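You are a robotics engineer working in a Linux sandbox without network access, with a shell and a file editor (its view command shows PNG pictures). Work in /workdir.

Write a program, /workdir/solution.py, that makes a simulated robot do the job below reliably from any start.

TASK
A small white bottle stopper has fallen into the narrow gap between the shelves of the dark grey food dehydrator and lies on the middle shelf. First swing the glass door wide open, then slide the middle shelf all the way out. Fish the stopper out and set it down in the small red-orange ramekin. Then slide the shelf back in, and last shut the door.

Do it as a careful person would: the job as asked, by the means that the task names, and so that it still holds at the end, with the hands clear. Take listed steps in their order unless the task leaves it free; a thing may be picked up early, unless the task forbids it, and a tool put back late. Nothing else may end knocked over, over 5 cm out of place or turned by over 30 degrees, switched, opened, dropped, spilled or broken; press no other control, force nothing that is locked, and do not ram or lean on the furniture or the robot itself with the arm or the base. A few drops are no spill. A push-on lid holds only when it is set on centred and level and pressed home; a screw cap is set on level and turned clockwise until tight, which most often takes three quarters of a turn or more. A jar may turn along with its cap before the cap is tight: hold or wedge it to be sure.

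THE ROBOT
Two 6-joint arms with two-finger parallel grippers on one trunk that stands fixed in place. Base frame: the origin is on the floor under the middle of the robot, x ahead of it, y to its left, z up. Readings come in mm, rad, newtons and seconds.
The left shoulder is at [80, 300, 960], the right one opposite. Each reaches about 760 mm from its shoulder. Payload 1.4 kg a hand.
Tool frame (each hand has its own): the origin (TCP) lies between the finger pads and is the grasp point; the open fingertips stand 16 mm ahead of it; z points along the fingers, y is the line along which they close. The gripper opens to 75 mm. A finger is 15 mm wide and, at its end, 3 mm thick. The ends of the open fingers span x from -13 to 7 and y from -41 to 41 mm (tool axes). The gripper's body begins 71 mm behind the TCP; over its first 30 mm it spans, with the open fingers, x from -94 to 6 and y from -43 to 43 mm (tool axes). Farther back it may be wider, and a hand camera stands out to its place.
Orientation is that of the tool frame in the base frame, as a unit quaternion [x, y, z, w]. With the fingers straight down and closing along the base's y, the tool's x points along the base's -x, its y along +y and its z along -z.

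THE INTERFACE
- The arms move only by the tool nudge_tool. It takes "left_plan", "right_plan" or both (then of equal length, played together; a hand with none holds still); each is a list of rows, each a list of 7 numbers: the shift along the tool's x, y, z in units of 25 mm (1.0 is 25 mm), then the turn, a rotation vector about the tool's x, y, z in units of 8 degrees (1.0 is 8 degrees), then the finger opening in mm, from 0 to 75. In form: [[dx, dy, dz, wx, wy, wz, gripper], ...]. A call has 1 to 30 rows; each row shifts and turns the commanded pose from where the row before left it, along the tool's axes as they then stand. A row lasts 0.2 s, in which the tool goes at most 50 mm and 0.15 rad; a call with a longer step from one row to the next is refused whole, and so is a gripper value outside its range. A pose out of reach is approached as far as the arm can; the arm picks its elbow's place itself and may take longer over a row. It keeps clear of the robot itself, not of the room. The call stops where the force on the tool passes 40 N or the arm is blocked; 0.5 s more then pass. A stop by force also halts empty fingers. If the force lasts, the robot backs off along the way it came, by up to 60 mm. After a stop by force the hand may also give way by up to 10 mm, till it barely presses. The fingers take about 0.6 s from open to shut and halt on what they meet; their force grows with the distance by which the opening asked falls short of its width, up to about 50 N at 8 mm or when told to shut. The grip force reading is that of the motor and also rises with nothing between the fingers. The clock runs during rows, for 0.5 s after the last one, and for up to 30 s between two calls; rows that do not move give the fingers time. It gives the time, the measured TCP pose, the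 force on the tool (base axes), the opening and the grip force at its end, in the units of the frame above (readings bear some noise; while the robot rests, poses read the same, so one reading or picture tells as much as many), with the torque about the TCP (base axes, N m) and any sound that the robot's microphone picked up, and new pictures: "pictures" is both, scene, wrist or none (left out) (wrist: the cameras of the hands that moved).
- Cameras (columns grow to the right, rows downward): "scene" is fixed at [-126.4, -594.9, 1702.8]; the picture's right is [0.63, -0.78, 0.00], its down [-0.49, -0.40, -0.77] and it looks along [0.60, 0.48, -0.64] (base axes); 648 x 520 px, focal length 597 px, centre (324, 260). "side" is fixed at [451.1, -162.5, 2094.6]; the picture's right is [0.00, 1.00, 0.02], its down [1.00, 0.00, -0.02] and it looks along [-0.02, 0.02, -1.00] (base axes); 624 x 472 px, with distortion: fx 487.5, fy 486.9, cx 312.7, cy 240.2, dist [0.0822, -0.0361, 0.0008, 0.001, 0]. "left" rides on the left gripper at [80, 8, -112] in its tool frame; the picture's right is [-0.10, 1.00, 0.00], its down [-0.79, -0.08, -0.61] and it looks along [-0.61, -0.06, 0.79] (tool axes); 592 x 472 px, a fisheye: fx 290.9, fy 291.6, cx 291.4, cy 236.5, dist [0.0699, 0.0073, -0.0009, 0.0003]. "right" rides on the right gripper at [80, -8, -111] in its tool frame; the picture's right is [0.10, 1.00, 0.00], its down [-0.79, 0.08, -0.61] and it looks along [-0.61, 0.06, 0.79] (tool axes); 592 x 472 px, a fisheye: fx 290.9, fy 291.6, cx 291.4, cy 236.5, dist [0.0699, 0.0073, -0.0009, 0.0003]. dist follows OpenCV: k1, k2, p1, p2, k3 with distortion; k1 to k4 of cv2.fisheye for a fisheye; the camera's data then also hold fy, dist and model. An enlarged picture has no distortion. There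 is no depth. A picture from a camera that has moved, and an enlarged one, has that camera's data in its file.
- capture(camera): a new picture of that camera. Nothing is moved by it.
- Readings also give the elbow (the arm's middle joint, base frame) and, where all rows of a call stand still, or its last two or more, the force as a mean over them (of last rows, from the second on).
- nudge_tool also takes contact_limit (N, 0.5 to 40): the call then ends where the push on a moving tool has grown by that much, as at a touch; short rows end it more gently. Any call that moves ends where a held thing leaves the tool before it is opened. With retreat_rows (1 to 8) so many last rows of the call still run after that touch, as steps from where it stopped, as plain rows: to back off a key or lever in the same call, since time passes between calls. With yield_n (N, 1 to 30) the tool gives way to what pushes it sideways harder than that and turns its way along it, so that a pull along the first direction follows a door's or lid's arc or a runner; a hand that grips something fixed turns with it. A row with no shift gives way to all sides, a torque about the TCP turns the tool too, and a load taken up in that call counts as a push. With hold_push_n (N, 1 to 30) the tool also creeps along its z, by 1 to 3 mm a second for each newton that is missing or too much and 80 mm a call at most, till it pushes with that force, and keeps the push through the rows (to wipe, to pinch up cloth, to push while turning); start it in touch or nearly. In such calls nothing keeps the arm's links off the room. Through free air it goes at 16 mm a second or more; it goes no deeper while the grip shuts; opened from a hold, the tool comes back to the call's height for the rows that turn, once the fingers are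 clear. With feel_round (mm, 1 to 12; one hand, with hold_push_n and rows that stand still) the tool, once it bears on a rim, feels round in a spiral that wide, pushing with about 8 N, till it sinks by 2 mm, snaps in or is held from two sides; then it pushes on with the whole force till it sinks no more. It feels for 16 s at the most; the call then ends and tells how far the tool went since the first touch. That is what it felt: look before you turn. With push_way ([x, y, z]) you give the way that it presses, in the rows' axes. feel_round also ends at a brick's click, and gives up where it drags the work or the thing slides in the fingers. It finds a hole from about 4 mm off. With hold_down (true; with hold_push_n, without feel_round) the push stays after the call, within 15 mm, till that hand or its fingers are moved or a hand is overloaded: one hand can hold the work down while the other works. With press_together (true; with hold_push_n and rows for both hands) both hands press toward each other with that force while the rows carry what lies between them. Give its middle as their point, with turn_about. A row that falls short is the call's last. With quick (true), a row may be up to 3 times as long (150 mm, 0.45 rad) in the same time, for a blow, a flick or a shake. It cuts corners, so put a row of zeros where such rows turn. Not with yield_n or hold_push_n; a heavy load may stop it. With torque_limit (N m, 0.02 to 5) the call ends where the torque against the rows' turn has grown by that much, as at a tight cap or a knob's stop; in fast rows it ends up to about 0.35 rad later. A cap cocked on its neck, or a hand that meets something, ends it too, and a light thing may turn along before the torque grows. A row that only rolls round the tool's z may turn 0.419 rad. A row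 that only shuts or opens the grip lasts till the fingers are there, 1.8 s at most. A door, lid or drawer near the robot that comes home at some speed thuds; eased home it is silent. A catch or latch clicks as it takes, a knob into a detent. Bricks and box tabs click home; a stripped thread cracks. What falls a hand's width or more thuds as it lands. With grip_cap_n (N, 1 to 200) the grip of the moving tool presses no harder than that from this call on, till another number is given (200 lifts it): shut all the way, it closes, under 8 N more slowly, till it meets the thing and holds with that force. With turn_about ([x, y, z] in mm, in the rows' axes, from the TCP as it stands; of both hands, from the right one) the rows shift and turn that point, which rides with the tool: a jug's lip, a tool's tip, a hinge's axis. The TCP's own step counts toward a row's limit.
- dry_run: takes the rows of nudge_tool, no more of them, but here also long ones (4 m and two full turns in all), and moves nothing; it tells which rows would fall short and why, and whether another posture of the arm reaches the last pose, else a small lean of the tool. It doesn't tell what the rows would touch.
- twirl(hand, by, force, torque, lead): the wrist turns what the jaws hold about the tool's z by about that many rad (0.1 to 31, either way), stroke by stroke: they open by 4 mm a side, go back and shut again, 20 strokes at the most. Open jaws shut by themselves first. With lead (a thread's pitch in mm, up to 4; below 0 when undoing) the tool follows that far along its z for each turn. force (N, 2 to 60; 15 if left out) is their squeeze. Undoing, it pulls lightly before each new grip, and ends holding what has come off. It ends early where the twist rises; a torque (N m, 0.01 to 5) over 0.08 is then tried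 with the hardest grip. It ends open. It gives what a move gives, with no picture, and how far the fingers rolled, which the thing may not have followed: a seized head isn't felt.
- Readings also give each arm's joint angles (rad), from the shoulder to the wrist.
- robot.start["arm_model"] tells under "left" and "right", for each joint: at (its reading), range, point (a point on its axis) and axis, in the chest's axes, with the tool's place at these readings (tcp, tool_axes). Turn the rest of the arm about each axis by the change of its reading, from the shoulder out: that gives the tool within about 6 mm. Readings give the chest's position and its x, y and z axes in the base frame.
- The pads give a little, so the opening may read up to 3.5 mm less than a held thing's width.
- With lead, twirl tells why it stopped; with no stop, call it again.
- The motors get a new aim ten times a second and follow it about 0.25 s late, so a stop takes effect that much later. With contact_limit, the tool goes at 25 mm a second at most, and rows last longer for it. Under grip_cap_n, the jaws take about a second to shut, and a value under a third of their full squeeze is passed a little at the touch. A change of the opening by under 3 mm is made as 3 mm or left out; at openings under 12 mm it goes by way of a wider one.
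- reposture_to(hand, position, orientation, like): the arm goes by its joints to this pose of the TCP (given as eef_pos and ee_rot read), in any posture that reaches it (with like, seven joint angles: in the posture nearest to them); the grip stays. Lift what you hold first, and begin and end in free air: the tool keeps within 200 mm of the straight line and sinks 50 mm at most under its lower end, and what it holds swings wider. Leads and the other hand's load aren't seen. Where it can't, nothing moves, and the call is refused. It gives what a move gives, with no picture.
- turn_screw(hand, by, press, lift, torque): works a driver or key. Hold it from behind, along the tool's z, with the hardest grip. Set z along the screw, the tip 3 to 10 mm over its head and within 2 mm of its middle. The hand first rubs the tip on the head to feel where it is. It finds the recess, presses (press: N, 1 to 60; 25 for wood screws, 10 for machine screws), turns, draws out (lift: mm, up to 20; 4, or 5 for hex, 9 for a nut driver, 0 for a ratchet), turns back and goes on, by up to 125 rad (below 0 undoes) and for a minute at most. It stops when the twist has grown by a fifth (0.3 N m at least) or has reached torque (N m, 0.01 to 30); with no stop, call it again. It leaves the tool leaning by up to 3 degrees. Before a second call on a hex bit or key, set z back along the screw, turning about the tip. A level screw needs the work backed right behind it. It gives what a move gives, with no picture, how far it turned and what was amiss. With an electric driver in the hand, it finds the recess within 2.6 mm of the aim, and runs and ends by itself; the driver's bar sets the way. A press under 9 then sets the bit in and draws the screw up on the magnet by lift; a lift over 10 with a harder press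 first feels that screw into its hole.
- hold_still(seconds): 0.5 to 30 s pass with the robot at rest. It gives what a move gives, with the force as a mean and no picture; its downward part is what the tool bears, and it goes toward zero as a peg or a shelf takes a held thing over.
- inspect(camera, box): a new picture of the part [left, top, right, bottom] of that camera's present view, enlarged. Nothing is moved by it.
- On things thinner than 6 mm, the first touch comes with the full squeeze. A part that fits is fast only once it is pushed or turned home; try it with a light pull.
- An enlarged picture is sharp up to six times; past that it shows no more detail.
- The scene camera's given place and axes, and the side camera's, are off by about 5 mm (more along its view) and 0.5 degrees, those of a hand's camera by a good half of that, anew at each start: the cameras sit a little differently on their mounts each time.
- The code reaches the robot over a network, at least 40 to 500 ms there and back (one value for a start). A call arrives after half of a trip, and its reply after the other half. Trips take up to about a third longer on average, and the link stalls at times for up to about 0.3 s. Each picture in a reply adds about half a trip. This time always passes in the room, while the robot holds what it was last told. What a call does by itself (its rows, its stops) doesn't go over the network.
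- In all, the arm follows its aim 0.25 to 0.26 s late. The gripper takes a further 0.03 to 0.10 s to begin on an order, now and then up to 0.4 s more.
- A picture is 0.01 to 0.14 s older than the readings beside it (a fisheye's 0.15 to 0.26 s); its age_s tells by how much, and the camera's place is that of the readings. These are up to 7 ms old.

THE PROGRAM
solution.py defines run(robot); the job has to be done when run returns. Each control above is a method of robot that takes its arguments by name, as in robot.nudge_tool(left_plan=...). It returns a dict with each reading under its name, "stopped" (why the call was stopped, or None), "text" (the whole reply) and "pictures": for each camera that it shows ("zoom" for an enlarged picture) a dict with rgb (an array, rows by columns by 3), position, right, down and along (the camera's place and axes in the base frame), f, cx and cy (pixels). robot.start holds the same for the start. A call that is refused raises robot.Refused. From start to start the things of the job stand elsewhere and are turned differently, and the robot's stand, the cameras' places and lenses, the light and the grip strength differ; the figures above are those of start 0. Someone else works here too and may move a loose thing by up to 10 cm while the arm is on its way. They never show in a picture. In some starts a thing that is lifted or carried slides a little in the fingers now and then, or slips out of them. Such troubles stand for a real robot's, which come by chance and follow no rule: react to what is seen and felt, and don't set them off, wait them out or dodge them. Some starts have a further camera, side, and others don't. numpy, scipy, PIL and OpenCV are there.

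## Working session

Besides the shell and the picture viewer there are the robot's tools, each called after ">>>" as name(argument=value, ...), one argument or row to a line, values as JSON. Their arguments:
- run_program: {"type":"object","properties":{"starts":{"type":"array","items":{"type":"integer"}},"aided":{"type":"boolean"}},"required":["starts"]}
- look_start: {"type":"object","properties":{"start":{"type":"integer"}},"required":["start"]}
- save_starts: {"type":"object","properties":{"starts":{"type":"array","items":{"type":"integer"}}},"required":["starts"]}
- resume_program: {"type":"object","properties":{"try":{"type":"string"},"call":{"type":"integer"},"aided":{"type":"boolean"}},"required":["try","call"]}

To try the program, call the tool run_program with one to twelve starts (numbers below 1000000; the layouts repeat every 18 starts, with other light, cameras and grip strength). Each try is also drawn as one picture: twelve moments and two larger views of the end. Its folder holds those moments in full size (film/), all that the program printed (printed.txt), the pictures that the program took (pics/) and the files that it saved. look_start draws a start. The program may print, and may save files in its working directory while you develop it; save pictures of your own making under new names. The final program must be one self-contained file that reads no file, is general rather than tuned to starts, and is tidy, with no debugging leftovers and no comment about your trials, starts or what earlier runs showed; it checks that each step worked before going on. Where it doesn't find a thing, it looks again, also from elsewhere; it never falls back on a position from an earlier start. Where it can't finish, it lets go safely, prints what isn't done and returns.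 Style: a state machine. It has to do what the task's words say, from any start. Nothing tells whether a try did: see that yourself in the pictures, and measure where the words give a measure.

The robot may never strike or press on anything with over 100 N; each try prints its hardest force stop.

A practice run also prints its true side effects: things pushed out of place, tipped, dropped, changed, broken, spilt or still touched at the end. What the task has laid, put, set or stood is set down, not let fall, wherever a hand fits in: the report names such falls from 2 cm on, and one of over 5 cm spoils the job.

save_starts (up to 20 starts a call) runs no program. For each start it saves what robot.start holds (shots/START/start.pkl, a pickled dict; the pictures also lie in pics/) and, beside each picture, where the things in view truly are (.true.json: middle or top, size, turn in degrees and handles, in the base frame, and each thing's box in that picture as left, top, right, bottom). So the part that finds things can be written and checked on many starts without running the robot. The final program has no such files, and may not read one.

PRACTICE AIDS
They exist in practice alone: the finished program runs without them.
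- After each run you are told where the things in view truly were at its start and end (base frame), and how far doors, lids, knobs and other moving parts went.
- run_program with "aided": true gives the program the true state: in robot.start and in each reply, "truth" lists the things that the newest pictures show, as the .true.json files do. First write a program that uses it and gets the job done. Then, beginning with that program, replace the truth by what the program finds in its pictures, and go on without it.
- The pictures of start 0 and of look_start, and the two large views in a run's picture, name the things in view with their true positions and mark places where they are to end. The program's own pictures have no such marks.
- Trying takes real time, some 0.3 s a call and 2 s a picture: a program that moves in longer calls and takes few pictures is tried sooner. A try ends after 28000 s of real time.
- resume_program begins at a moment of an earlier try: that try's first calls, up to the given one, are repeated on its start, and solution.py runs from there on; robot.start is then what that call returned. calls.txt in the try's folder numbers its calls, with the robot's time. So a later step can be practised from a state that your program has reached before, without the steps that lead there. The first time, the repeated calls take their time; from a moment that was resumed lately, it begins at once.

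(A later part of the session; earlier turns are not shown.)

>>> run_program(
  starts=[90017,61218,472501,83018,360035,594706,216008,705311,800009,38028,927013,649011],
)

```text
start 90017: the program ran to its end; ended at 183 s after 127 calls; force stops 0; side effects: none; picture: runs/029_start90017/film.png
truly, at the start (base frame, mm): dehydrator door middle [536.0, -174.0, 1034.0], turned to 0.0 degrees (shut 0.0, open 110.0); middle drying tray middle [661.0, -170.0, 1024.0], slid to 0.0 (shut 0.0, open 180.0); bottle stopper middle [597.0, -170.0, 1038.0], turned 90.0 degrees; ramekin middle [743.0, -518.0, 935.0], turned -117.0 degrees; apple ring middle [456.0, -404.0, 928.0], turned -90.0 degrees; apple ring middle [456.0, -476.0, 928.0], turned -90.0 degrees; blue fruit board middle [492.0, -440.0, 919.0], turned -90.0 degrees; apple ring middle [528.0, -404.0, 928.0], turned -90.0 degrees; apple ring middle [528.0, -476.0, 928.0], turned -90.0 degrees; smoothie glass middle [430.0, 480.0, 979.0], turned 90.0 degrees; bowl cabinet drawer middle [558.0, -371.0, 769.0], slid to 0.0 (shut 0.0, open 400.0); linen chest top drawer middle [557.0, 146.0, 768.0], slid to 0.0 (shut 0.0, open 400.0); popcorn bowl middle [592.0, 160.0, 960.0], turned -90.0 degrees; frother start key middle [630.0, 440.0, 938.0], slid to -0.0 (shut 0.0, open 3.0); linen chest second drawer middle [557.0, 146.0, 603.0], slid to -0.0 (shut 0.0, open 400.0); bottom drying tray middle [661.0, -170.0, 964.0], slid to 0.0 (shut 0.0, open 180.0)
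truly, at the end (base frame, mm): dehydrator door middle [536.0, -174.0, 1034.0], turned to -0.0 degrees (shut 0.0, open 110.0); middle drying tray middle [661.0, -170.0, 1024.0], slid to 0.0 (shut 0.0, open 180.0); bottle stopper middle [747.0, -525.0, 933.0], turned 65.0 degrees; ramekin middle [743.0, -518.0, 935.0], turned -117.0 degrees; apple ring middle [456.0, -404.0, 928.0], turned -90.0 degrees; apple ring middle [456.0, -476.0, 928.0], turned -90.0 degrees; blue fruit board middle [492.0, -440.0, 919.0], turned -90.0 degrees; apple ring middle [528.0, -404.0, 928.0], turned -90.0 degrees; smoothie glass middle [430.0, 480.0, 979.0], turned 90.0 degrees; apple ring middle [528.0, -476.0, 928.0], turned -90.0 degrees; dehydrator power key middle [539.0, -120.0, 1171.0], slid to -0.0 (shut 0.0, open 3.0); top drying tray middle [661.0, -170.0, 1084.0], slid to 0.0 (shut 0.0, open 180.0); bottom drying tray middle [661.0, -170.0, 964.0], slid to 0.0 (shut 0.0, open 180.0); bowl cabinet drawer middle [558.0, -371.0, 769.0], slid to 0.0 (shut 0.0, open 400.0); food dehydrator middle [692.0, -170.0, 1056.0], turned -90.0 degrees; frother jug middle [692.0, 419.0, 1014.0], turned 90.0 degrees
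truly, parts that move: dehydrator door turns from 0 (shut) to 110 (open) degrees: 0 at the start, 0 to 108.7 on the way, -0 at the end; middle drying tray slides from 0 (shut) to 180 (open) mm: 0 at the start, 0 to 180 on the way, 0 at the end; bowl cabinet drawer slides from 0 (shut) to 400 (open) mm: 0 at the start, 0 to 0 on the way, 0 at the end; linen chest top drawer slides from 0 (shut) to 400 (open) mm: 0 at the start, 0 to 0 on the way, 0 at the end; frother start key slides from 0 (shut) to 3 (open) mm: -0 at the start, -0 to -0 on the way, -0 at the end; linen chest second drawer slides from 0 (shut) to 400 (open) mm: -0 at the start, -0 to -0 on the way, -0 at the end; bottom drying tray slides from 0 (shut) to 180 (open) mm: 0 at the start, 0 to 0 on the way, 0 at the end; popper power key slides from 0 (shut) to 3 (open) mm: -0 at the start, -0 to -0 on the way, -0 at the end
The job is done.

start 61218: the program ran to its end; ended at 210 s after 124 calls; force stops 0; side effects: none; picture: runs/029_start61218/film.png
truly, at the start (base frame, mm): dehydrator door middle [586.0, -24.0, 1034.0], turned to 0.0 degrees (shut 0.0, open 110.0); middle drying tray middle [711.0, -20.0, 1024.0], slid to 0.0 (shut 0.0, open 180.0); bottle stopper middle [647.0, -20.0, 1038.0], turned 90.0 degrees; ramekin middle [761.0, -391.0, 935.0], turned 144.0 degrees; apple ring middle [506.0, -326.0, 928.0], turned -90.0 degrees; apple ring middle [506.0, -254.0, 928.0], turned -90.0 degrees; blue fruit board middle [542.0, -290.0, 919.0], turned -90.0 degrees; apple ring middle [578.0, -326.0, 928.0], turned -90.0 degrees; apple ring middle [578.0, -254.0, 928.0], turned -90.0 degrees; linen chest top drawer middle [607.0, 296.0, 768.0], slid to 0.0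 (shut 0.0, open 400.0); bowl cabinet drawer middle [608.0, -221.0, 769.0], slid to 0.0 (shut 0.0, open 400.0); popcorn bowl middle [642.0, 310.0, 960.0], turned -90.0 degrees; smoothie glass middle [480.0, 630.0, 979.0], turned 90.0 degrees; linen chest second drawer middle [607.0, 296.0, 603.0], slid to -0.0 (shut 0.0, open 400.0); strawberry middle [-19.0, -594.0, 934.0], turned 46.0 degrees
truly, at the end (base frame, mm): dehydrator door middle [586.0, -24.0, 1034.0], turned to -0.0 degrees (shut 0.0, open 110.0); middle drying tray middle [711.0, -20.0, 1024.0], slid to 0.0 (shut 0.0, open 180.0); bottle stopper middle [755.0, -393.0, 933.0], turned 163.0 degrees; ramekin middle [761.0, -391.0, 935.0], turned 144.0 degrees; apple ring middle [506.0, -254.0, 928.0], turned -90.0 degrees; apple ring middle [506.0, -326.0, 928.0], turned -90.0 degrees; blue fruit board middle [542.0, -290.0, 919.0], turned -90.0 degrees; apple ring middle [578.0, -254.0, 928.0], turned -90.0 degrees; apple ring middle [578.0, -326.0, 928.0], turned -90.0 degrees; dehydrator power key middle [589.0, 30.0, 1171.0], slid to -0.0 (shut 0.0, open 3.0); top drying tray middle [711.0, -20.0, 1084.0], slid to 0.0 (shut 0.0, open 180.0); bottom drying tray middle [711.0, -20.0, 964.0], slid to 0.0 (shut 0.0, open 180.0); smoothie glass middle [480.0, 630.0, 979.0], turned 90.0 degrees; bowl cabinet drawer middle [608.0, -221.0, 769.0], slid to 0.0 (shut 0.0, open 400.0); food dehydrator middle [742.0, -20.0, 1056.0], turned -90.0 degrees; popcorn bowl middle [642.0, 310.0, 960.0], turned -90.0 degrees
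truly, parts that move: dehydrator door turns from 0 (shut) to 110 (open) degrees: 0 at the start, 0 to 110 on the way, -0 at the end; middle drying tray slides from 0 (shut) to 180 (open) mm: 0 at the start, 0 to 180 on the way, 0 at the end; linen chest top drawer slides from 0 (shut) to 400 (open) mm: 0 at the start, 0 to 0 on the way, 0 at the end; bowl cabinet drawer slides from 0 (shut) to 400 (open) mm: 0 at the start, 0 to 0 on the way, 0 at the end; linen chest second drawer slides from 0 (shut) to 400 (open) mm: -0 at the start, -0 to -0 on the way, -0 at the end; dehydrator power key slides from 0 (shut) to 3 (open) mm: -0 at the start, -0 to -0 on the way, -0 at the end; top drying tray slides from 0 (shut) to 180 (open) mm: 0 at the start, 0 to 0 on the way, 0 at the end; bottom drying tray slides from 0 (shut) to 180 (open) mm: 0 at the start, 0 to 0 on the way, 0 at the end
The job is done.

start 472501: the program ran to its end; ended at 201 s after 123 calls; force stops 0; side effects: none; picture: runs/029_start472501/film.png
truly, at the start (base frame, mm): dehydrator door middle [586.0, -24.0, 1034.0], turned to 0.0 degrees (shut 0.0, open 110.0); middle drying tray middle [711.0, -20.0, 1024.0], slid to 0.0 (shut 0.0, open 180.0); bottle stopper middle [647.0, -20.0, 1038.0], turned 90.0 degrees; ramekin middle [785.0, -424.0, 935.0], turned 97.0 degrees; apple ring middle [506.0, -326.0, 928.0], turned -90.0 degrees; apple ring middle [506.0, -254.0, 928.0], turned -90.0 degrees; blue fruit board middle [542.0, -290.0, 919.0], turned -90.0 degrees; apple ring middle [578.0, -326.0, 928.0], turned -90.0 degrees; apple ring middle [578.0, -254.0, 928.0], turned -90.0 degrees; linen chest top drawer middle [607.0, 296.0, 768.0], slid to 0.0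 (shut 0.0, open 400.0); bowl cabinet drawer middle [608.0, -221.0, 769.0], slid to 0.0 (shut 0.0, open 400.0); popcorn bowl middle [642.0, 310.0, 960.0], turned -90.0 degrees; smoothie glass middle [480.0, 630.0, 979.0], turned 90.0 degrees; linen chest second drawer middle [607.0, 296.0, 603.0], slid to -0.0 (shut 0.0, open 400.0); strawberry middle [-19.0, -594.0, 934.0], turned 46.0 degrees
truly, at the end (base frame, mm): dehydrator door middle [586.0, -24.0, 1034.0], turned to -0.0 degrees (shut 0.0, open 110.0); middle drying tray middle [710.0, -20.0, 1024.0], slid to 0.2 (shut 0.0, open 180.0); bottle stopper middle [779.0, -419.0, 933.0], turned 48.0 degrees; ramekin middle [785.0, -424.0, 935.0], turned 97.0 degrees; apple ring middle [506.0, -254.0, 928.0], turned -90.0 degrees; apple ring middle [506.0, -326.0, 928.0], turned -90.0 degrees; blue fruit board middle [542.0, -290.0, 919.0], turned -90.0 degrees; apple ring middle [578.0, -254.0, 928.0], turned -90.0 degrees; apple ring middle [578.0, -326.0, 928.0], turned -90.0 degrees; dehydrator power key middle [589.0, 30.0, 1171.0], slid to -0.0 (shut 0.0, open 3.0); top drying tray middle [711.0, -20.0, 1084.0], slid to 0.0 (shut 0.0, open 180.0); bottom drying tray middle [711.0, -20.0, 964.0], slid to 0.0 (shut 0.0, open 180.0); bowl cabinet drawer middle [608.0, -221.0, 769.0], slid to 0.0 (shut 0.0, open 400.0); smoothie glass middle [480.0, 630.0, 979.0], turned 90.0 degrees; food dehydrator middle [742.0, -20.0, 1056.0], turned -90.0 degrees; popcorn bowl middle [642.0, 310.0, 960.0], turned -90.0 degrees
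truly, parts that move: dehydrator door turns from 0 (shut) to 110 (open) degrees: 0 at the start, 0 to 110 on the way, -0 at the end; middle drying tray slides from 0 (shut) to 180 (open) mm: 0 at the start, 0 to 180 on the way, 0.2 at the end; linen chest top drawer slides from 0 (shut) to 400 (open) mm: 0 at the start, 0 to 0 on the way, 0 at the end; bowl cabinet drawer slides from 0 (shut) to 400 (open) mm: 0 at the start, 0 to 0 on the way, 0 at the end; linen chest second drawer slides from 0 (shut) to 400 (open) mm: -0 at the start, -0 to -0 on the way, -0 at the end; dehydrator power key slides from 0 (shut) to 3 (open) mm: -0 at the start, -0 to -0 on the way, -0 at the end; stand mixer beater turns from 0 (shut) to 180 (open) degrees: 0 at the start, 0 to 0 on the way, 0 at the end; top drying tray slides from 0 (shut) to 180 (open) mm: 0 at the start, 0 to 0 on the way, 0 at the end
The job is done.

start 83018: the program ran to its end; ended at 239 s after 128 calls; force stops 0; side effects: none; picture: runs/029_start83018/film.png
truly, at the start (base frame, mm): dehydrator door middle [586.0, -24.0, 1034.0], turned to 0.0 degrees (shut 0.0, open 110.0); middle drying tray middle [711.0, -20.0, 1024.0], slid to 0.0 (shut 0.0, open 180.0); bottle stopper middle [647.0, -20.0, 1038.0], turned 90.0 degrees; ramekin middle [796.0, -313.0, 935.0], turned -113.0 degrees; apple ring middle [506.0, -326.0, 928.0], turned -90.0 degrees; apple ring middle [506.0, -254.0, 928.0], turned -90.0 degrees; blue fruit board middle [542.0, -290.0, 919.0], turned -90.0 degrees; apple ring middle [578.0, -326.0, 928.0], turned -90.0 degrees; apple ring middle [578.0, -254.0, 928.0], turned -90.0 degrees; linen chest top drawer middle [607.0, 296.0, 768.0], slid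 to 0.0 (shut 0.0, open 400.0); bowl cabinet drawer middle [608.0, -221.0, 769.0], slid to 0.0 (shut 0.0, open 400.0); popcorn bowl middle [642.0, 310.0, 960.0], turned -90.0 degrees; smoothie glass middle [480.0, 630.0, 979.0], turned 90.0 degrees; linen chest second drawer middle [607.0, 296.0, 603.0], slid to -0.0 (shut 0.0, open 400.0)
truly, at the end (base frame, mm): dehydrator door middle [586.0, -24.0, 1034.0], turned to -0.0 degrees (shut 0.0, open 110.0); middle drying tray middle [711.0, -20.0, 1024.0], slid to 0.0 (shut 0.0, open 180.0); bottle stopper middle [797.0, -314.0, 933.0], turned 71.0 degrees; ramekin middle [796.0, -313.0, 935.0], turned -114.0 degrees; apple ring middle [506.0, -254.0, 928.0], turned -90.0 degrees; apple ring middle [506.0, -326.0, 928.0], turned -90.0 degrees; blue fruit board middle [542.0, -290.0, 919.0], turned -90.0 degrees; apple ring middle [578.0, -254.0, 928.0], turned -90.0 degrees; apple ring middle [578.0, -326.0, 928.0], turned -90.0 degrees; dehydrator power key middle [589.0, 30.0, 1171.0], slid to -0.0 (shut 0.0, open 3.0); top drying tray middle [711.0, -20.0, 1084.0], slid to 0.0 (shut 0.0, open 180.0); smoothie glass middle [480.0, 630.0, 979.0], turned 90.0 degrees; bottom drying tray middle [711.0, -20.0, 964.0], slid to 0.0 (shut 0.0, open 180.0); bowl cabinet drawer middle [608.0, -221.0, 769.0], slid to 0.0 (shut 0.0, open 400.0); food dehydrator middle [742.0, -20.0, 1056.0], turned -90.0 degrees; popcorn bowl middle [642.0, 310.0, 960.0], turned -90.0 degrees
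truly, parts that move: dehydrator door turns from 0 (shut) to 110 (open) degrees: 0 at the start, 0 to 109.6 on the way, -0 at the end; middle drying tray slides from 0 (shut) to 180 (open) mm: 0 at the start, 0 to 180 on the way, 0 at the end; linen chest top drawer slides from 0 (shut) to 400 (open) mm: 0 at the start, 0 to 0 on the way, 0 at the end; bowl cabinet drawer slides from 0 (shut) to 400 (open) mm: 0 at the start, 0 to 0 on the way, 0 at the end; linen chest second drawer slides from 0 (shut) to 400 (open) mm: -0 at the start, -0 to -0 on the way, -0 at the end; dehydrator power key slides from 0 (shut) to 3 (open) mm: -0 at the start, -0 to -0 on the way, -0 at the end; top drying tray slides from 0 (shut) to 180 (open) mm: 0 at the start, 0 to 0 on the way, 0 at the end; bottom drying tray slides from 0 (shut) to 180 (open) mm: 0 at the start, 0 to 0 on the way, 0 at the end
The job is done.

start 360035: the program ran to its end; ended at 206 s after 130 calls; force stops 0; side effects: none; picture: runs/029_start360035/film.png
truly, at the start (base frame, mm): dehydrator door middle [536.0, -174.0, 1034.0], turned to 0.0 degrees (shut 0.0, open 110.0); middle drying tray middle [661.0, -170.0, 1024.0], slid to 0.0 (shut 0.0, open 180.0); bottle stopper middle [597.0, -170.0, 1038.0], turned 90.0 degrees; ramekin middle [743.0, -518.0, 935.0], turned -117.0 degrees; apple ring middle [456.0, -404.0, 928.0], turned -90.0 degrees; apple ring middle [456.0, -476.0, 928.0], turned -90.0 degrees; blue fruit board middle [492.0, -440.0, 919.0], turned -90.0 degrees; apple ring middle [528.0, -404.0, 928.0], turned -90.0 degrees; apple ring middle [528.0, -476.0, 928.0], turned -90.0 degrees; smoothie glass middle [430.0, 480.0, 979.0], turned 90.0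 degrees; bowl cabinet drawer middle [558.0, -371.0, 769.0], slid to 0.0 (shut 0.0, open 400.0); linen chest top drawer middle [557.0, 146.0, 768.0], slid to 0.0 (shut 0.0, open 400.0); popcorn bowl middle [592.0, 160.0, 960.0], turned -90.0 degrees; frother start key middle [630.0, 440.0, 938.0], slid to -0.0 (shut 0.0, open 3.0); linen chest second drawer middle [557.0, 146.0, 603.0], slid to -0.0 (shut 0.0, open 400.0); bottom drying tray middle [661.0, -170.0, 964.0], slid to 0.0 (shut 0.0, open 180.0)
truly, at the end (base frame, mm): dehydrator door middle [536.0, -174.0, 1034.0], turned to -0.0 degrees (shut 0.0, open 110.0); middle drying tray middle [661.0, -170.0, 1024.0], slid to 0.0 (shut 0.0, open 180.0); bottle stopper middle [740.0, -522.0, 933.0], turned 66.0 degrees; ramekin middle [743.0, -518.0, 935.0], turned -117.0 degrees; apple ring middle [456.0, -404.0, 928.0], turned -90.0 degrees; apple ring middle [456.0, -476.0, 928.0], turned -90.0 degrees; blue fruit board middle [492.0, -440.0, 919.0], turned -90.0 degrees; apple ring middle [528.0, -404.0, 928.0], turned -90.0 degrees; apple ring middle [528.0, -476.0, 928.0], turned -90.0 degrees; smoothie glass middle [430.0, 480.0, 979.0], turned 90.0 degrees; dehydrator power key middle [539.0, -120.0, 1171.0], slid to -0.0 (shut 0.0, open 3.0); top drying tray middle [661.0, -170.0, 1084.0], slid to 0.0 (shut 0.0, open 180.0); bottom drying tray middle [661.0, -170.0, 964.0], slid to 0.0 (shut 0.0, open 180.0); bowl cabinet drawer middle [558.0, -371.0, 769.0], slid to 0.0 (shut 0.0, open 400.0); food dehydrator middle [692.0, -170.0, 1056.0], turned -90.0 degrees; frother jug middle [692.0, 419.0, 1014.0], turned 90.0 degrees
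truly, parts that move: dehydrator door turns from 0 (shut) to 110 (open) degrees: 0 at the start, 0 to 109.1 on the way, -0 at the end; middle drying tray slides from 0 (shut) to 180 (open) mm: 0 at the start, 0 to 180 on the way, 0 at the end; bowl cabinet drawer slides from 0 (shut) to 400 (open) mm: 0 at the start, 0 to 0 on the way, 0 at the end; linen chest top drawer slides from 0 (shut) to 400 (open) mm: 0 at the start, 0 to 0 on the way, 0 at the end; frother start key slides from 0 (shut) to 3 (open) mm: -0 at the start, -0 to -0 on the way, -0 at the end; linen chest second drawer slides from 0 (shut) to 400 (open) mm: -0 at the start, -0 to -0 on the way, -0 at the end; bottom drying tray slides from 0 (shut) to 180 (open) mm: 0 at the start, 0 to 0 on the way, 0 at the end; dehydrator power key slides from 0 (shut) to 3 (open) mm: -0 at the start, -0 to -0 on the way, -0 at the end
The job is done.

start 594706: the program ran to its end; ended at 188 s after 127 calls; force stops 0; side effects: none; picture: runs/029_start594706/film.png
truly, at the start (base frame, mm): dehydrator door middle [636.0, -74.0, 1034.0], turned to 0.0 degrees (shut 0.0, open 110.0); middle drying tray middle [761.0, -70.0, 1024.0], slid to 0.0 (shut 0.0, open 180.0); bottle stopper middle [697.0, -70.0, 1038.0], turned 90.0 degrees; ramekin middle [795.0, -441.0, 935.0], turned 116.0 degrees; apple ring middle [556.0, -304.0, 928.0], turned -90.0 degrees; apple ring middle [556.0, -376.0, 928.0], turned -90.0 degrees; blue fruit board middle [592.0, -340.0, 919.0], turned -90.0 degrees; apple ring middle [628.0, -304.0, 928.0], turned -90.0 degrees; apple ring middle [628.0, -376.0, 928.0], turned -90.0 degrees; bowl cabinet drawer middle [658.0, -271.0, 769.0], slid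 to 0.0 (shut 0.0, open 400.0); linen chest top drawer middle [657.0, 246.0, 768.0], slid to 0.0 (shut 0.0, open 400.0); popcorn bowl middle [692.0, 260.0, 960.0], turned -90.0 degrees; smoothie glass middle [530.0, 580.0, 979.0], turned 90.0 degrees; linen chest second drawer middle [657.0, 246.0, 603.0], slid to -0.0 (shut 0.0, open 400.0); frother start key middle [730.0, 540.0, 938.0], slid to -0.0 (shut 0.0, open 3.0); bottom drying tray middle [761.0, -70.0, 964.0], slid to 0.0 (shut 0.0, open 180.0)
truly, at the end (base frame, mm): dehydrator door middle [636.0, -74.0, 1034.0], turned to -0.0 degrees (shut 0.0, open 110.0); middle drying tray middle [760.0, -70.0, 1024.0], slid to 0.7 (shut 0.0, open 180.0); bottle stopper middle [794.0, -440.0, 933.0], turned 45.0 degrees; ramekin middle [795.0, -441.0, 935.0], turned 117.0 degrees; apple ring middle [556.0, -304.0, 928.0], turned -90.0 degrees; apple ring middle [556.0, -376.0, 928.0], turned -90.0 degrees; blue fruit board middle [592.0, -340.0, 919.0], turned -90.0 degrees; apple ring middle [628.0, -304.0, 928.0], turned -90.0 degrees; apple ring middle [628.0, -376.0, 928.0], turned -90.0 degrees; dehydrator power key middle [639.0, -20.0, 1171.0], slid to -0.0 (shut 0.0, open 3.0); top drying tray middle [761.0, -70.0, 1084.0], slid to 0.0 (shut 0.0, open 180.0); bottom drying tray middle [761.0, -70.0, 964.0], slid to 0.0 (shut 0.0, open 180.0); bowl cabinet drawer middle [658.0, -271.0, 769.0], slid to 0.0 (shut 0.0, open 400.0); smoothie glass middle [530.0, 580.0, 979.0], turned 90.0 degrees; food dehydrator middle [792.0, -70.0, 1056.0], turned -90.0 degrees
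truly, parts that move: dehydrator door turns from 0 (shut) to 110 (open) degrees: 0 at the start, 0 to 110 on the way, -0 at the end; middle drying tray slides from 0 (shut) to 180 (open) mm: 0 at the start, 0 to 180 on the way, 0.7 at the end; bowl cabinet drawer slides from 0 (shut) to 400 (open) mm: 0 at the start, 0 to 0 on the way, 0 at the end; linen chest top drawer slides from 0 (shut) to 400 (open) mm: 0 at the start, 0 to 0 on the way, 0 at the end; linen chest second drawer slides from 0 (shut) to 400 (open) mm: -0 at the start, -0 to -0 on the way, -0 at the end; frother start key slides from 0 (shut) to 3 (open) mm: -0 at the start, -0 to -0 on the way, -0 at the end; bottom drying tray slides from 0 (shut) to 180 (open) mm: 0 at the start, 0 to 0 on the way, 0 at the end; dehydrator power key slides from 0 (shut) to 3 (open) mm: -0 at the start, -0 to -0 on the way, -0 at the end
The job is done.

start 216008: the program ran to its end; ended at 214 s after 123 calls; force stops 0; side effects: none; picture: runs/029_start216008/film.png
truly, at the start (base frame, mm): dehydrator door middle [586.0, -24.0, 1034.0], turned to 0.0 degrees (shut 0.0, open 110.0); middle drying tray middle [711.0, -20.0, 1024.0], slid to 0.0 (shut 0.0, open 180.0); bottle stopper middle [647.0, -20.0, 1038.0], turned 90.0 degrees; ramekin middle [785.0, -376.0, 935.0], turned -54.0 degrees; apple ring middle [506.0, -326.0, 928.0], turned -90.0 degrees; apple ring middle [506.0, -254.0, 928.0], turned -90.0 degrees; blue fruit board middle [542.0, -290.0, 919.0], turned -90.0 degrees; apple ring middle [578.0, -326.0, 928.0], turned -90.0 degrees; apple ring middle [578.0, -254.0, 928.0], turned -90.0 degrees; linen chest top drawer middle [607.0, 296.0, 768.0], slid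 to 0.0 (shut 0.0, open 400.0); bowl cabinet drawer middle [608.0, -221.0, 769.0], slid to 0.0 (shut 0.0, open 400.0); popcorn bowl middle [642.0, 310.0, 960.0], turned -90.0 degrees; smoothie glass middle [480.0, 630.0, 979.0], turned 90.0 degrees; linen chest second drawer middle [607.0, 296.0, 603.0], slid to -0.0 (shut 0.0, open 400.0); strawberry middle [-19.0, -594.0, 934.0], turned 46.0 degrees
truly, at the end (base frame, mm): dehydrator door middle [586.0, -24.0, 1034.0], turned to -0.0 degrees (shut 0.0, open 110.0); middle drying tray middle [711.0, -20.0, 1024.0], slid to 0.0 (shut 0.0, open 180.0); bottle stopper middle [793.0, -373.0, 933.0], turned 45.0 degrees; ramekin middle [785.0, -376.0, 935.0], turned -54.0 degrees; apple ring middle [506.0, -254.0, 928.0], turned -90.0 degrees; apple ring middle [506.0, -326.0, 928.0], turned -90.0 degrees; blue fruit board middle [542.0, -290.0, 919.0], turned -90.0 degrees; apple ring middle [578.0, -254.0, 928.0], turned -90.0 degrees; apple ring middle [578.0, -326.0, 928.0], turned -90.0 degrees; dehydrator power key middle [589.0, 30.0, 1171.0], slid to -0.0 (shut 0.0, open 3.0); top drying tray middle [711.0, -20.0, 1084.0], slid to 0.0 (shut 0.0, open 180.0); bottom drying tray middle [711.0, -20.0, 964.0], slid to 0.0 (shut 0.0, open 180.0); bowl cabinet drawer middle [608.0, -221.0, 769.0], slid to 0.0 (shut 0.0, open 400.0); smoothie glass middle [480.0, 630.0, 979.0], turned 90.0 degrees; food dehydrator middle [742.0, -20.0, 1056.0], turned -90.0 degrees; popcorn bowl middle [642.0, 310.0, 960.0], turned -90.0 degrees
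truly, parts that move: dehydrator door turns from 0 (shut) to 110 (open) degrees: 0 at the start, 0 to 110 on the way, -0 at the end; middle drying tray slides from 0 (shut) to 180 (open) mm: 0 at the start, 0 to 180 on the way, 0 at the end; linen chest top drawer slides from 0 (shut) to 400 (open) mm: 0 at the start, 0 to 0 on the way, 0 at the end; bowl cabinet drawer slides from 0 (shut) to 400 (open) mm: 0 at the start, 0 to 0 on the way, 0 at the end; linen chest second drawer slides from 0 (shut) to 400 (open) mm: -0 at the start, -0 to -0 on the way, -0 at the end; dehydrator power key slides from 0 (shut) to 3 (open) mm: -0 at the start, -0 to -0 on the way, -0 at the end; stand mixer beater turns from 0 (shut) to 180 (open) degrees: 0 at the start, 0 to 0 on the way, 0 at the end; top drying tray slides from 0 (shut) to 180 (open) mm: 0 at the start, 0 to 0 on the way, 0 at the end
The job is done.

start 705311: the program ran to its end; ended at 203 s after 134 calls; force stops 0; side effects: none; picture: runs/029_start705311/film.png
truly, at the start (base frame, mm): dehydrator door middle [536.0, -174.0, 1034.0], turned to 0.0 degrees (shut 0.0, open 110.0); middle drying tray middle [661.0, -170.0, 1024.0], slid to 0.0 (shut 0.0, open 180.0); bottle stopper middle [597.0, -170.0, 1038.0], turned 90.0 degrees; ramekin middle [743.0, -518.0, 935.0], turned -117.0 degrees; apple ring middle [456.0, -404.0, 928.0], turned -90.0 degrees; smoothie glass middle [430.0, 480.0, 979.0], turned 90.0 degrees; apple ring middle [456.0, -476.0, 928.0], turned -90.0 degrees; blue fruit board middle [492.0, -440.0, 919.0], turned -90.0 degrees; apple ring middle [528.0, -404.0, 928.0], turned -90.0 degrees; apple ring middle [528.0, -476.0, 928.0], turned -90.0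 degrees; bowl cabinet drawer middle [558.0, -371.0, 769.0], slid to 0.0 (shut 0.0, open 400.0); frother start key middle [630.0, 440.0, 938.0], slid to -0.0 (shut 0.0, open 3.0); linen chest top drawer middle [557.0, 146.0, 768.0], slid to 0.0 (shut 0.0, open 400.0); popcorn bowl middle [592.0, 160.0, 960.0], turned -90.0 degrees; milk frother base middle [692.0, 440.0, 939.0], turned -90.0 degrees; frother jug middle [692.0, 419.0, 1014.0], turned 90.0 degrees
truly, at the end (base frame, mm): dehydrator door middle [536.0, -174.0, 1034.0], turned to -0.0 degrees (shut 0.0, open 110.0); middle drying tray middle [661.0, -170.0, 1024.0], slid to 0.0 (shut 0.0, open 180.0); bottle stopper middle [739.0, -523.0, 933.0], turned 57.0 degrees; ramekin middle [743.0, -518.0, 935.0], turned -117.0 degrees; apple ring middle [456.0, -404.0, 928.0], turned -90.0 degrees; apple ring middle [456.0, -476.0, 928.0], turned -90.0 degrees; blue fruit board middle [492.0, -440.0, 919.0], turned -90.0 degrees; apple ring middle [528.0, -404.0, 928.0], turned -90.0 degrees; apple ring middle [528.0, -476.0, 928.0], turned -90.0 degrees; smoothie glass middle [430.0, 480.0, 979.0], turned 90.0 degrees; dehydrator power key middle [539.0, -120.0, 1171.0], slid to -0.0 (shut 0.0, open 3.0); top drying tray middle [661.0, -170.0, 1084.0], slid to 0.0 (shut 0.0, open 180.0); bottom drying tray middle [661.0, -170.0, 964.0], slid to 0.0 (shut 0.0, open 180.0); bowl cabinet drawer middle [558.0, -371.0, 769.0], slid to 0.0 (shut 0.0, open 400.0); food dehydrator middle [692.0, -170.0, 1056.0], turned -90.0 degrees; frother start key middle [630.0, 440.0, 938.0], slid to -0.0 (shut 0.0, open 3.0)
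truly, parts that move: dehydrator door turns from 0 (shut) to 110 (open) degrees: 0 at the start, 0 to 108.6 on the way, -0 at the end; middle drying tray slides from 0 (shut) to 180 (open) mm: 0 at the start, 0 to 180 on the way, 0 at the end; bowl cabinet drawer slides from 0 (shut) to 400 (open) mm: 0 at the start, 0 to 0 on the way, 0 at the end; frother start key slides from 0 (shut) to 3 (open) mm: -0 at the start, -0 to -0 on the way, -0 at the end; linen chest top drawer slides from 0 (shut) to 400 (open) mm: 0 at the start, 0 to 0 on the way, 0 at the end; bottom drying tray slides from 0 (shut) to 180 (open) mm: 0 at the start, 0 to 0 on the way, 0 at the end; dehydrator power key slides from 0 (shut) to 3 (open) mm: -0 at the start, -0 to -0 on the way, -0 at the end; top drying tray slides from 0 (shut) to 180 (open) mm: 0 at the start, 0 to 0 on the way, 0 at the end
The job is done.

start 800009: the program ran to its end; ended at 222 s after 130 calls; force stops 0; side effects: none; picture: runs/029_start800009/film.png
truly, at the start (base frame, mm): dehydrator door middle [536.0, -174.0, 1034.0], turned to 0.0 degrees (shut 0.0, open 110.0); middle drying tray middle [661.0, -170.0, 1024.0], slid to 0.0 (shut 0.0, open 180.0); bottle stopper middle [597.0, -170.0, 1038.0], turned 90.0 degrees; ramekin middle [743.0, -518.0, 935.0], turned -117.0 degrees; apple ring middle [456.0, -404.0, 928.0], turned -90.0 degrees; smoothie glass middle [430.0, 480.0, 979.0], turned 90.0 degrees; apple ring middle [456.0, -476.0, 928.0], turned -90.0 degrees; blue fruit board middle [492.0, -440.0, 919.0], turned -90.0 degrees; apple ring middle [528.0, -404.0, 928.0], turned -90.0 degrees; apple ring middle [528.0, -476.0, 928.0], turned -90.0 degrees;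 bowl cabinet drawer middle [558.0, -371.0, 769.0], slid to 0.0 (shut 0.0, open 400.0); frother start key middle [630.0, 440.0, 938.0], slid to -0.0 (shut 0.0, open 3.0); linen chest top drawer middle [557.0, 146.0, 768.0], slid to 0.0 (shut 0.0, open 400.0); popcorn bowl middle [592.0, 160.0, 960.0], turned -90.0 degrees; milk frother base middle [692.0, 440.0, 939.0], turned -90.0 degrees; frother jug middle [692.0, 419.0, 1014.0], turned 90.0 degrees
truly, at the end (base frame, mm): dehydrator door middle [536.0, -174.0, 1034.0], turned to 0.0 degrees (shut 0.0, open 110.0); middle drying tray middle [661.0, -170.0, 1024.0], slid to 0.0 (shut 0.0, open 180.0); bottle stopper middle [743.0, -525.0, 933.0], turned 66.0 degrees; ramekin middle [743.0, -518.0, 935.0], turned -117.0 degrees; apple ring middle [456.0, -404.0, 928.0], turned -90.0 degrees; apple ring middle [456.0, -476.0, 928.0], turned -90.0 degrees; blue fruit board middle [492.0, -440.0, 919.0], turned -90.0 degrees; apple ring middle [528.0, -404.0, 928.0], turned -90.0 degrees; apple ring middle [528.0, -476.0, 928.0], turned -90.0 degrees; smoothie glass middle [430.0, 480.0, 979.0], turned 90.0 degrees; dehydrator power key middle [539.0, -120.0, 1171.0], slid to -0.0 (shut 0.0, open 3.0); top drying tray middle [661.0, -170.0, 1084.0], slid to 0.0 (shut 0.0, open 180.0); bottom drying tray middle [661.0, -170.0, 964.0], slid to 0.0 (shut 0.0, open 180.0); bowl cabinet drawer middle [558.0, -371.0, 769.0], slid to 0.0 (shut 0.0, open 400.0); food dehydrator middle [692.0, -170.0, 1056.0], turned -90.0 degrees; frother start key middle [630.0, 440.0, 938.0], slid to -0.0 (shut 0.0, open 3.0)
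truly, parts that move: dehydrator door turns from 0 (shut) to 110 (open) degrees: 0 at the start, 0 to 108.7 on the way, 0 at the end; middle drying tray slides from 0 (shut) to 180 (open) mm: 0 at the start, 0 to 180 on the way, 0 at the end; bowl cabinet drawer slides from 0 (shut) to 400 (open) mm: 0 at the start, 0 to 0 on the way, 0 at the end; frother start key slides from 0 (shut) to 3 (open) mm: -0 at the start, -0 to -0 on the way, -0 at the end; linen chest top drawer slides from 0 (shut) to 400 (open) mm: 0 at the start, 0 to 0 on the way, 0 at the end; bottom drying tray slides from 0 (shut) to 180 (open) mm: 0 at the start, 0 to 0 on the way, 0 at the end; dehydrator power key slides from 0 (shut) to 3 (open) mm: -0 at the start, -0 to -0 on the way, -0 at the end; top drying tray slides from 0 (shut) to 180 (open) mm: 0 at the start, 0 to 0 on the way, 0 at the end
The job is done.

start 38028: the program ran to its end; ended at 181 s after 122 calls; force stops 0; side effects: none; picture: runs/029_start38028/film.png
truly, at the start (base frame, mm): dehydrator door middle [586.0, -24.0, 1034.0], turned to 0.0 degrees (shut 0.0, open 110.0); middle drying tray middle [711.0, -20.0, 1024.0], slid to 0.0 (shut 0.0, open 180.0); bottle stopper middle [647.0, -20.0, 1038.0], turned 90.0 degrees; ramekin middle [788.0, -390.0, 935.0], turned 147.0 degrees; apple ring middle [506.0, -326.0, 928.0], turned -90.0 degrees; apple ring middle [506.0, -254.0, 928.0], turned -90.0 degrees; blue fruit board middle [542.0, -290.0, 919.0], turned -90.0 degrees; apple ring middle [578.0, -326.0, 928.0], turned -90.0 degrees; apple ring middle [578.0, -254.0, 928.0], turned -90.0 degrees; linen chest top drawer middle [607.0, 296.0, 768.0], slid to 0.0 (shut 0.0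, open 400.0); bowl cabinet drawer middle [608.0, -221.0, 769.0], slid to 0.0 (shut 0.0, open 400.0); popcorn bowl middle [642.0, 310.0, 960.0], turned -90.0 degrees; smoothie glass middle [480.0, 630.0, 979.0], turned 90.0 degrees; linen chest second drawer middle [607.0, 296.0, 603.0], slid to -0.0 (shut 0.0, open 400.0); strawberry middle [-19.0, -594.0, 934.0], turned 46.0 degrees
truly, at the end (base frame, mm): dehydrator door middle [586.0, -24.0, 1034.0], turned to -0.0 degrees (shut 0.0, open 110.0); middle drying tray middle [711.0, -20.0, 1024.0], slid to 0.0 (shut 0.0, open 180.0); bottle stopper middle [802.0, -390.0, 933.0], turned 52.0 degrees; ramekin middle [788.0, -390.0, 935.0], turned 147.0 degrees; apple ring middle [506.0, -254.0, 928.0], turned -90.0 degrees; apple ring middle [506.0, -326.0, 928.0], turned -90.0 degrees; blue fruit board middle [542.0, -290.0, 919.0], turned -90.0 degrees; apple ring middle [578.0, -254.0, 928.0], turned -90.0 degrees; apple ring middle [578.0, -326.0, 928.0], turned -90.0 degrees; dehydrator power key middle [589.0, 30.0, 1171.0], slid to -0.0 (shut 0.0, open 3.0); top drying tray middle [711.0, -20.0, 1084.0], slid to 0.0 (shut 0.0, open 180.0); bottom drying tray middle [711.0, -20.0, 964.0], slid to 0.0 (shut 0.0, open 180.0); smoothie glass middle [480.0, 630.0, 979.0], turned 90.0 degrees; bowl cabinet drawer middle [608.0, -221.0, 769.0], slid to 0.0 (shut 0.0, open 400.0); food dehydrator middle [742.0, -20.0, 1056.0], turned -90.0 degrees; popcorn bowl middle [642.0, 310.0, 960.0], turned -90.0 degrees
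truly, parts that move: dehydrator door turns from 0 (shut) to 110 (open) degrees: 0 at the start, 0 to 110 on the way, -0 at the end; middle drying tray slides from 0 (shut) to 180 (open) mm: 0 at the start, 0 to 180 on the way, 0 at the end; linen chest top drawer slides from 0 (shut) to 400 (open) mm: 0 at the start, 0 to 0 on the way, 0 at the end; bowl cabinet drawer slides from 0 (shut) to 400 (open) mm: 0 at the start, 0 to 0 on the way, 0 at the end; linen chest second drawer slides from 0 (shut) to 400 (open) mm: -0 at the start, -0 to -0 on the way, -0 at the end; dehydrator power key slides from 0 (shut) to 3 (open) mm: -0 at the start, -0 to -0 on the way, -0 at the end; stand mixer beater turns from 0 (shut) to 180 (open) degrees: 0 at the start, 0 to 0 on the way, 0 at the end; top drying tray slides from 0 (shut) to 180 (open) mm: 0 at the start, 0 to 0 on the way, 0 at the end
The job is done.

start 927013: the program ran to its end; ended at 234 s after 127 calls; force stops 0; side effects: none; picture: runs/029_start927013/film.png
truly, at the start (base frame, mm): dehydrator door middle [636.0, -24.0, 1034.0], turned to 0.0 degrees (shut 0.0, open 110.0); middle drying tray middle [761.0, -20.0, 1024.0], slid to 0.0 (shut 0.0, open 180.0); bottle stopper middle [697.0, -20.0, 1038.0], turned 90.0 degrees; ramekin middle [815.0, -399.0, 935.0], turned 162.0 degrees; apple ring middle [556.0, -326.0, 928.0], turned -90.0 degrees; apple ring middle [556.0, -254.0, 928.0], turned -90.0 degrees; blue fruit board middle [592.0, -290.0, 919.0], turned -90.0 degrees; apple ring middle [628.0, -326.0, 928.0], turned -90.0 degrees; apple ring middle [628.0, -254.0, 928.0], turned -90.0 degrees; linen chest top drawer middle [657.0, 296.0, 768.0], slid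 to 0.0 (shut 0.0, open 400.0); bowl cabinet drawer middle [658.0, -221.0, 769.0], slid to 0.0 (shut 0.0, open 400.0); popcorn bowl middle [692.0, 310.0, 960.0], turned -90.0 degrees; smoothie glass middle [530.0, 630.0, 979.0], turned 90.0 degrees; linen chest second drawer middle [657.0, 296.0, 603.0], slid to -0.0 (shut 0.0, open 400.0); kernel measuring cup middle [792.0, 170.0, 942.0], turned -90.0 degrees; frother start key middle [730.0, 590.0, 938.0], slid to -0.0 (shut 0.0, open 3.0)
truly, at the end (base frame, mm): dehydrator door middle [636.0, -24.0, 1034.0], turned to -0.0 degrees (shut 0.0, open 110.0); middle drying tray middle [761.0, -20.0, 1024.0], slid to 0.1 (shut 0.0, open 180.0); bottle stopper middle [817.0, -402.0, 933.0], turned 68.0 degrees; ramekin middle [815.0, -399.0, 935.0], turned 159.0 degrees; apple ring middle [556.0, -254.0, 928.0], turned -90.0 degrees; apple ring middle [556.0, -326.0, 928.0], turned -90.0 degrees; blue fruit board middle [592.0, -290.0, 919.0], turned -90.0 degrees; apple ring middle [628.0, -254.0, 928.0], turned -90.0 degrees; apple ring middle [628.0, -326.0, 928.0], turned -90.0 degrees; dehydrator power key middle [639.0, 30.0, 1171.0], slid to -0.0 (shut 0.0, open 3.0); top drying tray middle [761.0, -20.0, 1084.0], slid to 0.0 (shut 0.0, open 180.0); bottom drying tray middle [761.0, -20.0, 964.0], slid to 0.0 (shut 0.0, open 180.0); bowl cabinet drawer middle [658.0, -221.0, 769.0], slid to 0.0 (shut 0.0, open 400.0); food dehydrator middle [792.0, -20.0, 1056.0], turned -90.0 degrees; smoothie glass middle [530.0, 630.0, 979.0], turned 90.0 degrees
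truly, parts that move: dehydrator door turns from 0 (shut) to 110 (open) degrees: 0 at the start, 0 to 110 on the way, -0 at the end; middle drying tray slides from 0 (shut) to 180 (open) mm: 0 at the start, 0 to 180 on the way, 0.1 at the end; linen chest top drawer slides from 0 (shut) to 400 (open) mm: 0 at the start, 0 to 0 on the way, 0 at the end; bowl cabinet drawer slides from 0 (shut) to 400 (open) mm: 0 at the start, 0 to 0 on the way, 0 at the end; linen chest second drawer slides from 0 (shut) to 400 (open) mm: -0 at the start, -0 to -0 on the way, -0 at the end; frother start key slides from 0 (shut) to 3 (open) mm: -0 at the start, -0 to -0 on the way, -0 at the end; dehydrator power key slides from 0 (shut) to 3 (open) mm: -0 at the start, -0 to -0 on the way, -0 at the end; stand mixer beater turns from 0 (shut) to 180 (open) degrees: 0 at the start, 0 to 0 on the way, 0 at the end
The job is done.

start 649011: the program ran to its end; ended at 206 s after 126 calls; force stops 0; side effects: none; picture: runs/029_start649011/film.png
truly, at the start (base frame, mm): dehydrator door middle [636.0, -74.0, 1034.0], turned to 0.0 degrees (shut 0.0, open 110.0); middle drying tray middle [761.0, -70.0, 1024.0], slid to 0.0 (shut 0.0, open 180.0); bottle stopper middle [697.0, -70.0, 1038.0], turned 90.0 degrees; ramekin middle [767.0, -318.0, 935.0], turned 177.0 degrees; apple ring middle [556.0, -304.0, 928.0], turned -90.0 degrees; apple ring middle [556.0, -376.0, 928.0], turned -90.0 degrees; blue fruit board middle [592.0, -340.0, 919.0], turned -90.0 degrees; apple ring middle [628.0, -304.0, 928.0], turned -90.0 degrees; apple ring middle [628.0, -376.0, 928.0], turned -90.0 degrees; bowl cabinet drawer middle [658.0, -271.0, 769.0], slid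 to 0.0 (shut 0.0, open 400.0); linen chest top drawer middle [657.0, 246.0, 768.0], slid to 0.0 (shut 0.0, open 400.0); popcorn bowl middle [692.0, 260.0, 960.0], turned -90.0 degrees; smoothie glass middle [530.0, 580.0, 979.0], turned 90.0 degrees; linen chest second drawer middle [657.0, 246.0, 603.0], slid to -0.0 (shut 0.0, open 400.0); frother start key middle [730.0, 540.0, 938.0], slid to -0.0 (shut 0.0, open 3.0); popper power key middle [816.0, 260.0, 974.0], slid to -0.0 (shut 0.0, open 3.0)
truly, at the end (base frame, mm): dehydrator door middle [636.0, -74.0, 1034.0], turned to -0.0 degrees (shut 0.0, open 110.0); middle drying tray middle [761.0, -70.0, 1024.0], slid to 0.0 (shut 0.0, open 180.0); bottle stopper middle [766.0, -320.0, 933.0], turned 115.0 degrees; ramekin middle [767.0, -318.0, 935.0], turned 177.0 degrees; apple ring middle [556.0, -304.0, 928.0], turned -90.0 degrees; apple ring middle [556.0, -376.0, 928.0], turned -90.0 degrees; blue fruit board middle [592.0, -340.0, 919.0], turned -90.0 degrees; apple ring middle [628.0, -304.0, 928.0], turned -90.0 degrees; apple ring middle [628.0, -376.0, 928.0], turned -90.0 degrees; dehydrator power key middle [639.0, -20.0, 1171.0], slid to -0.0 (shut 0.0, open 3.0); top drying tray middle [761.0, -70.0, 1084.0], slid to 0.0 (shut 0.0, open 180.0); bottom drying tray middle [761.0, -70.0, 964.0], slid to 0.0 (shut 0.0, open 180.0); bowl cabinet drawer middle [658.0, -271.0, 769.0], slid to 0.0 (shut 0.0, open 400.0); smoothie glass middle [530.0, 580.0, 979.0], turned 90.0 degrees; food dehydrator middle [792.0, -70.0, 1056.0], turned -90.0 degrees
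truly, parts that move: dehydrator door turns from 0 (shut) to 110 (open) degrees: 0 at the start, 0 to 110 on the way, -0 at the end; middle drying tray slides from 0 (shut) to 180 (open) mm: 0 at the start, 0 to 180 on the way, 0 at the end; bowl cabinet drawer slides from 0 (shut) to 400 (open) mm: 0 at the start, 0 to 0 on the way, 0 at the end; linen chest top drawer slides from 0 (shut) to 400 (open) mm: 0 at the start, 0 to 0 on the way, 0 at the end; linen chest second drawer slides from 0 (shut) to 400 (open) mm: -0 at the start, -0 to -0 on the way, -0 at the end; frother start key slides from 0 (shut) to 3 (open) mm: -0 at the start, -0 to -0 on the way, -0 at the end; popper power key slides from 0 (shut) to 3 (open) mm: -0 at the start, -0 to -0 on the way, -0 at the end; dehydrator power key slides from 0 (shut) to 3 (open) mm: -0 at the start, -0 to -0 on the way, -0 at the end
The job is done.
```

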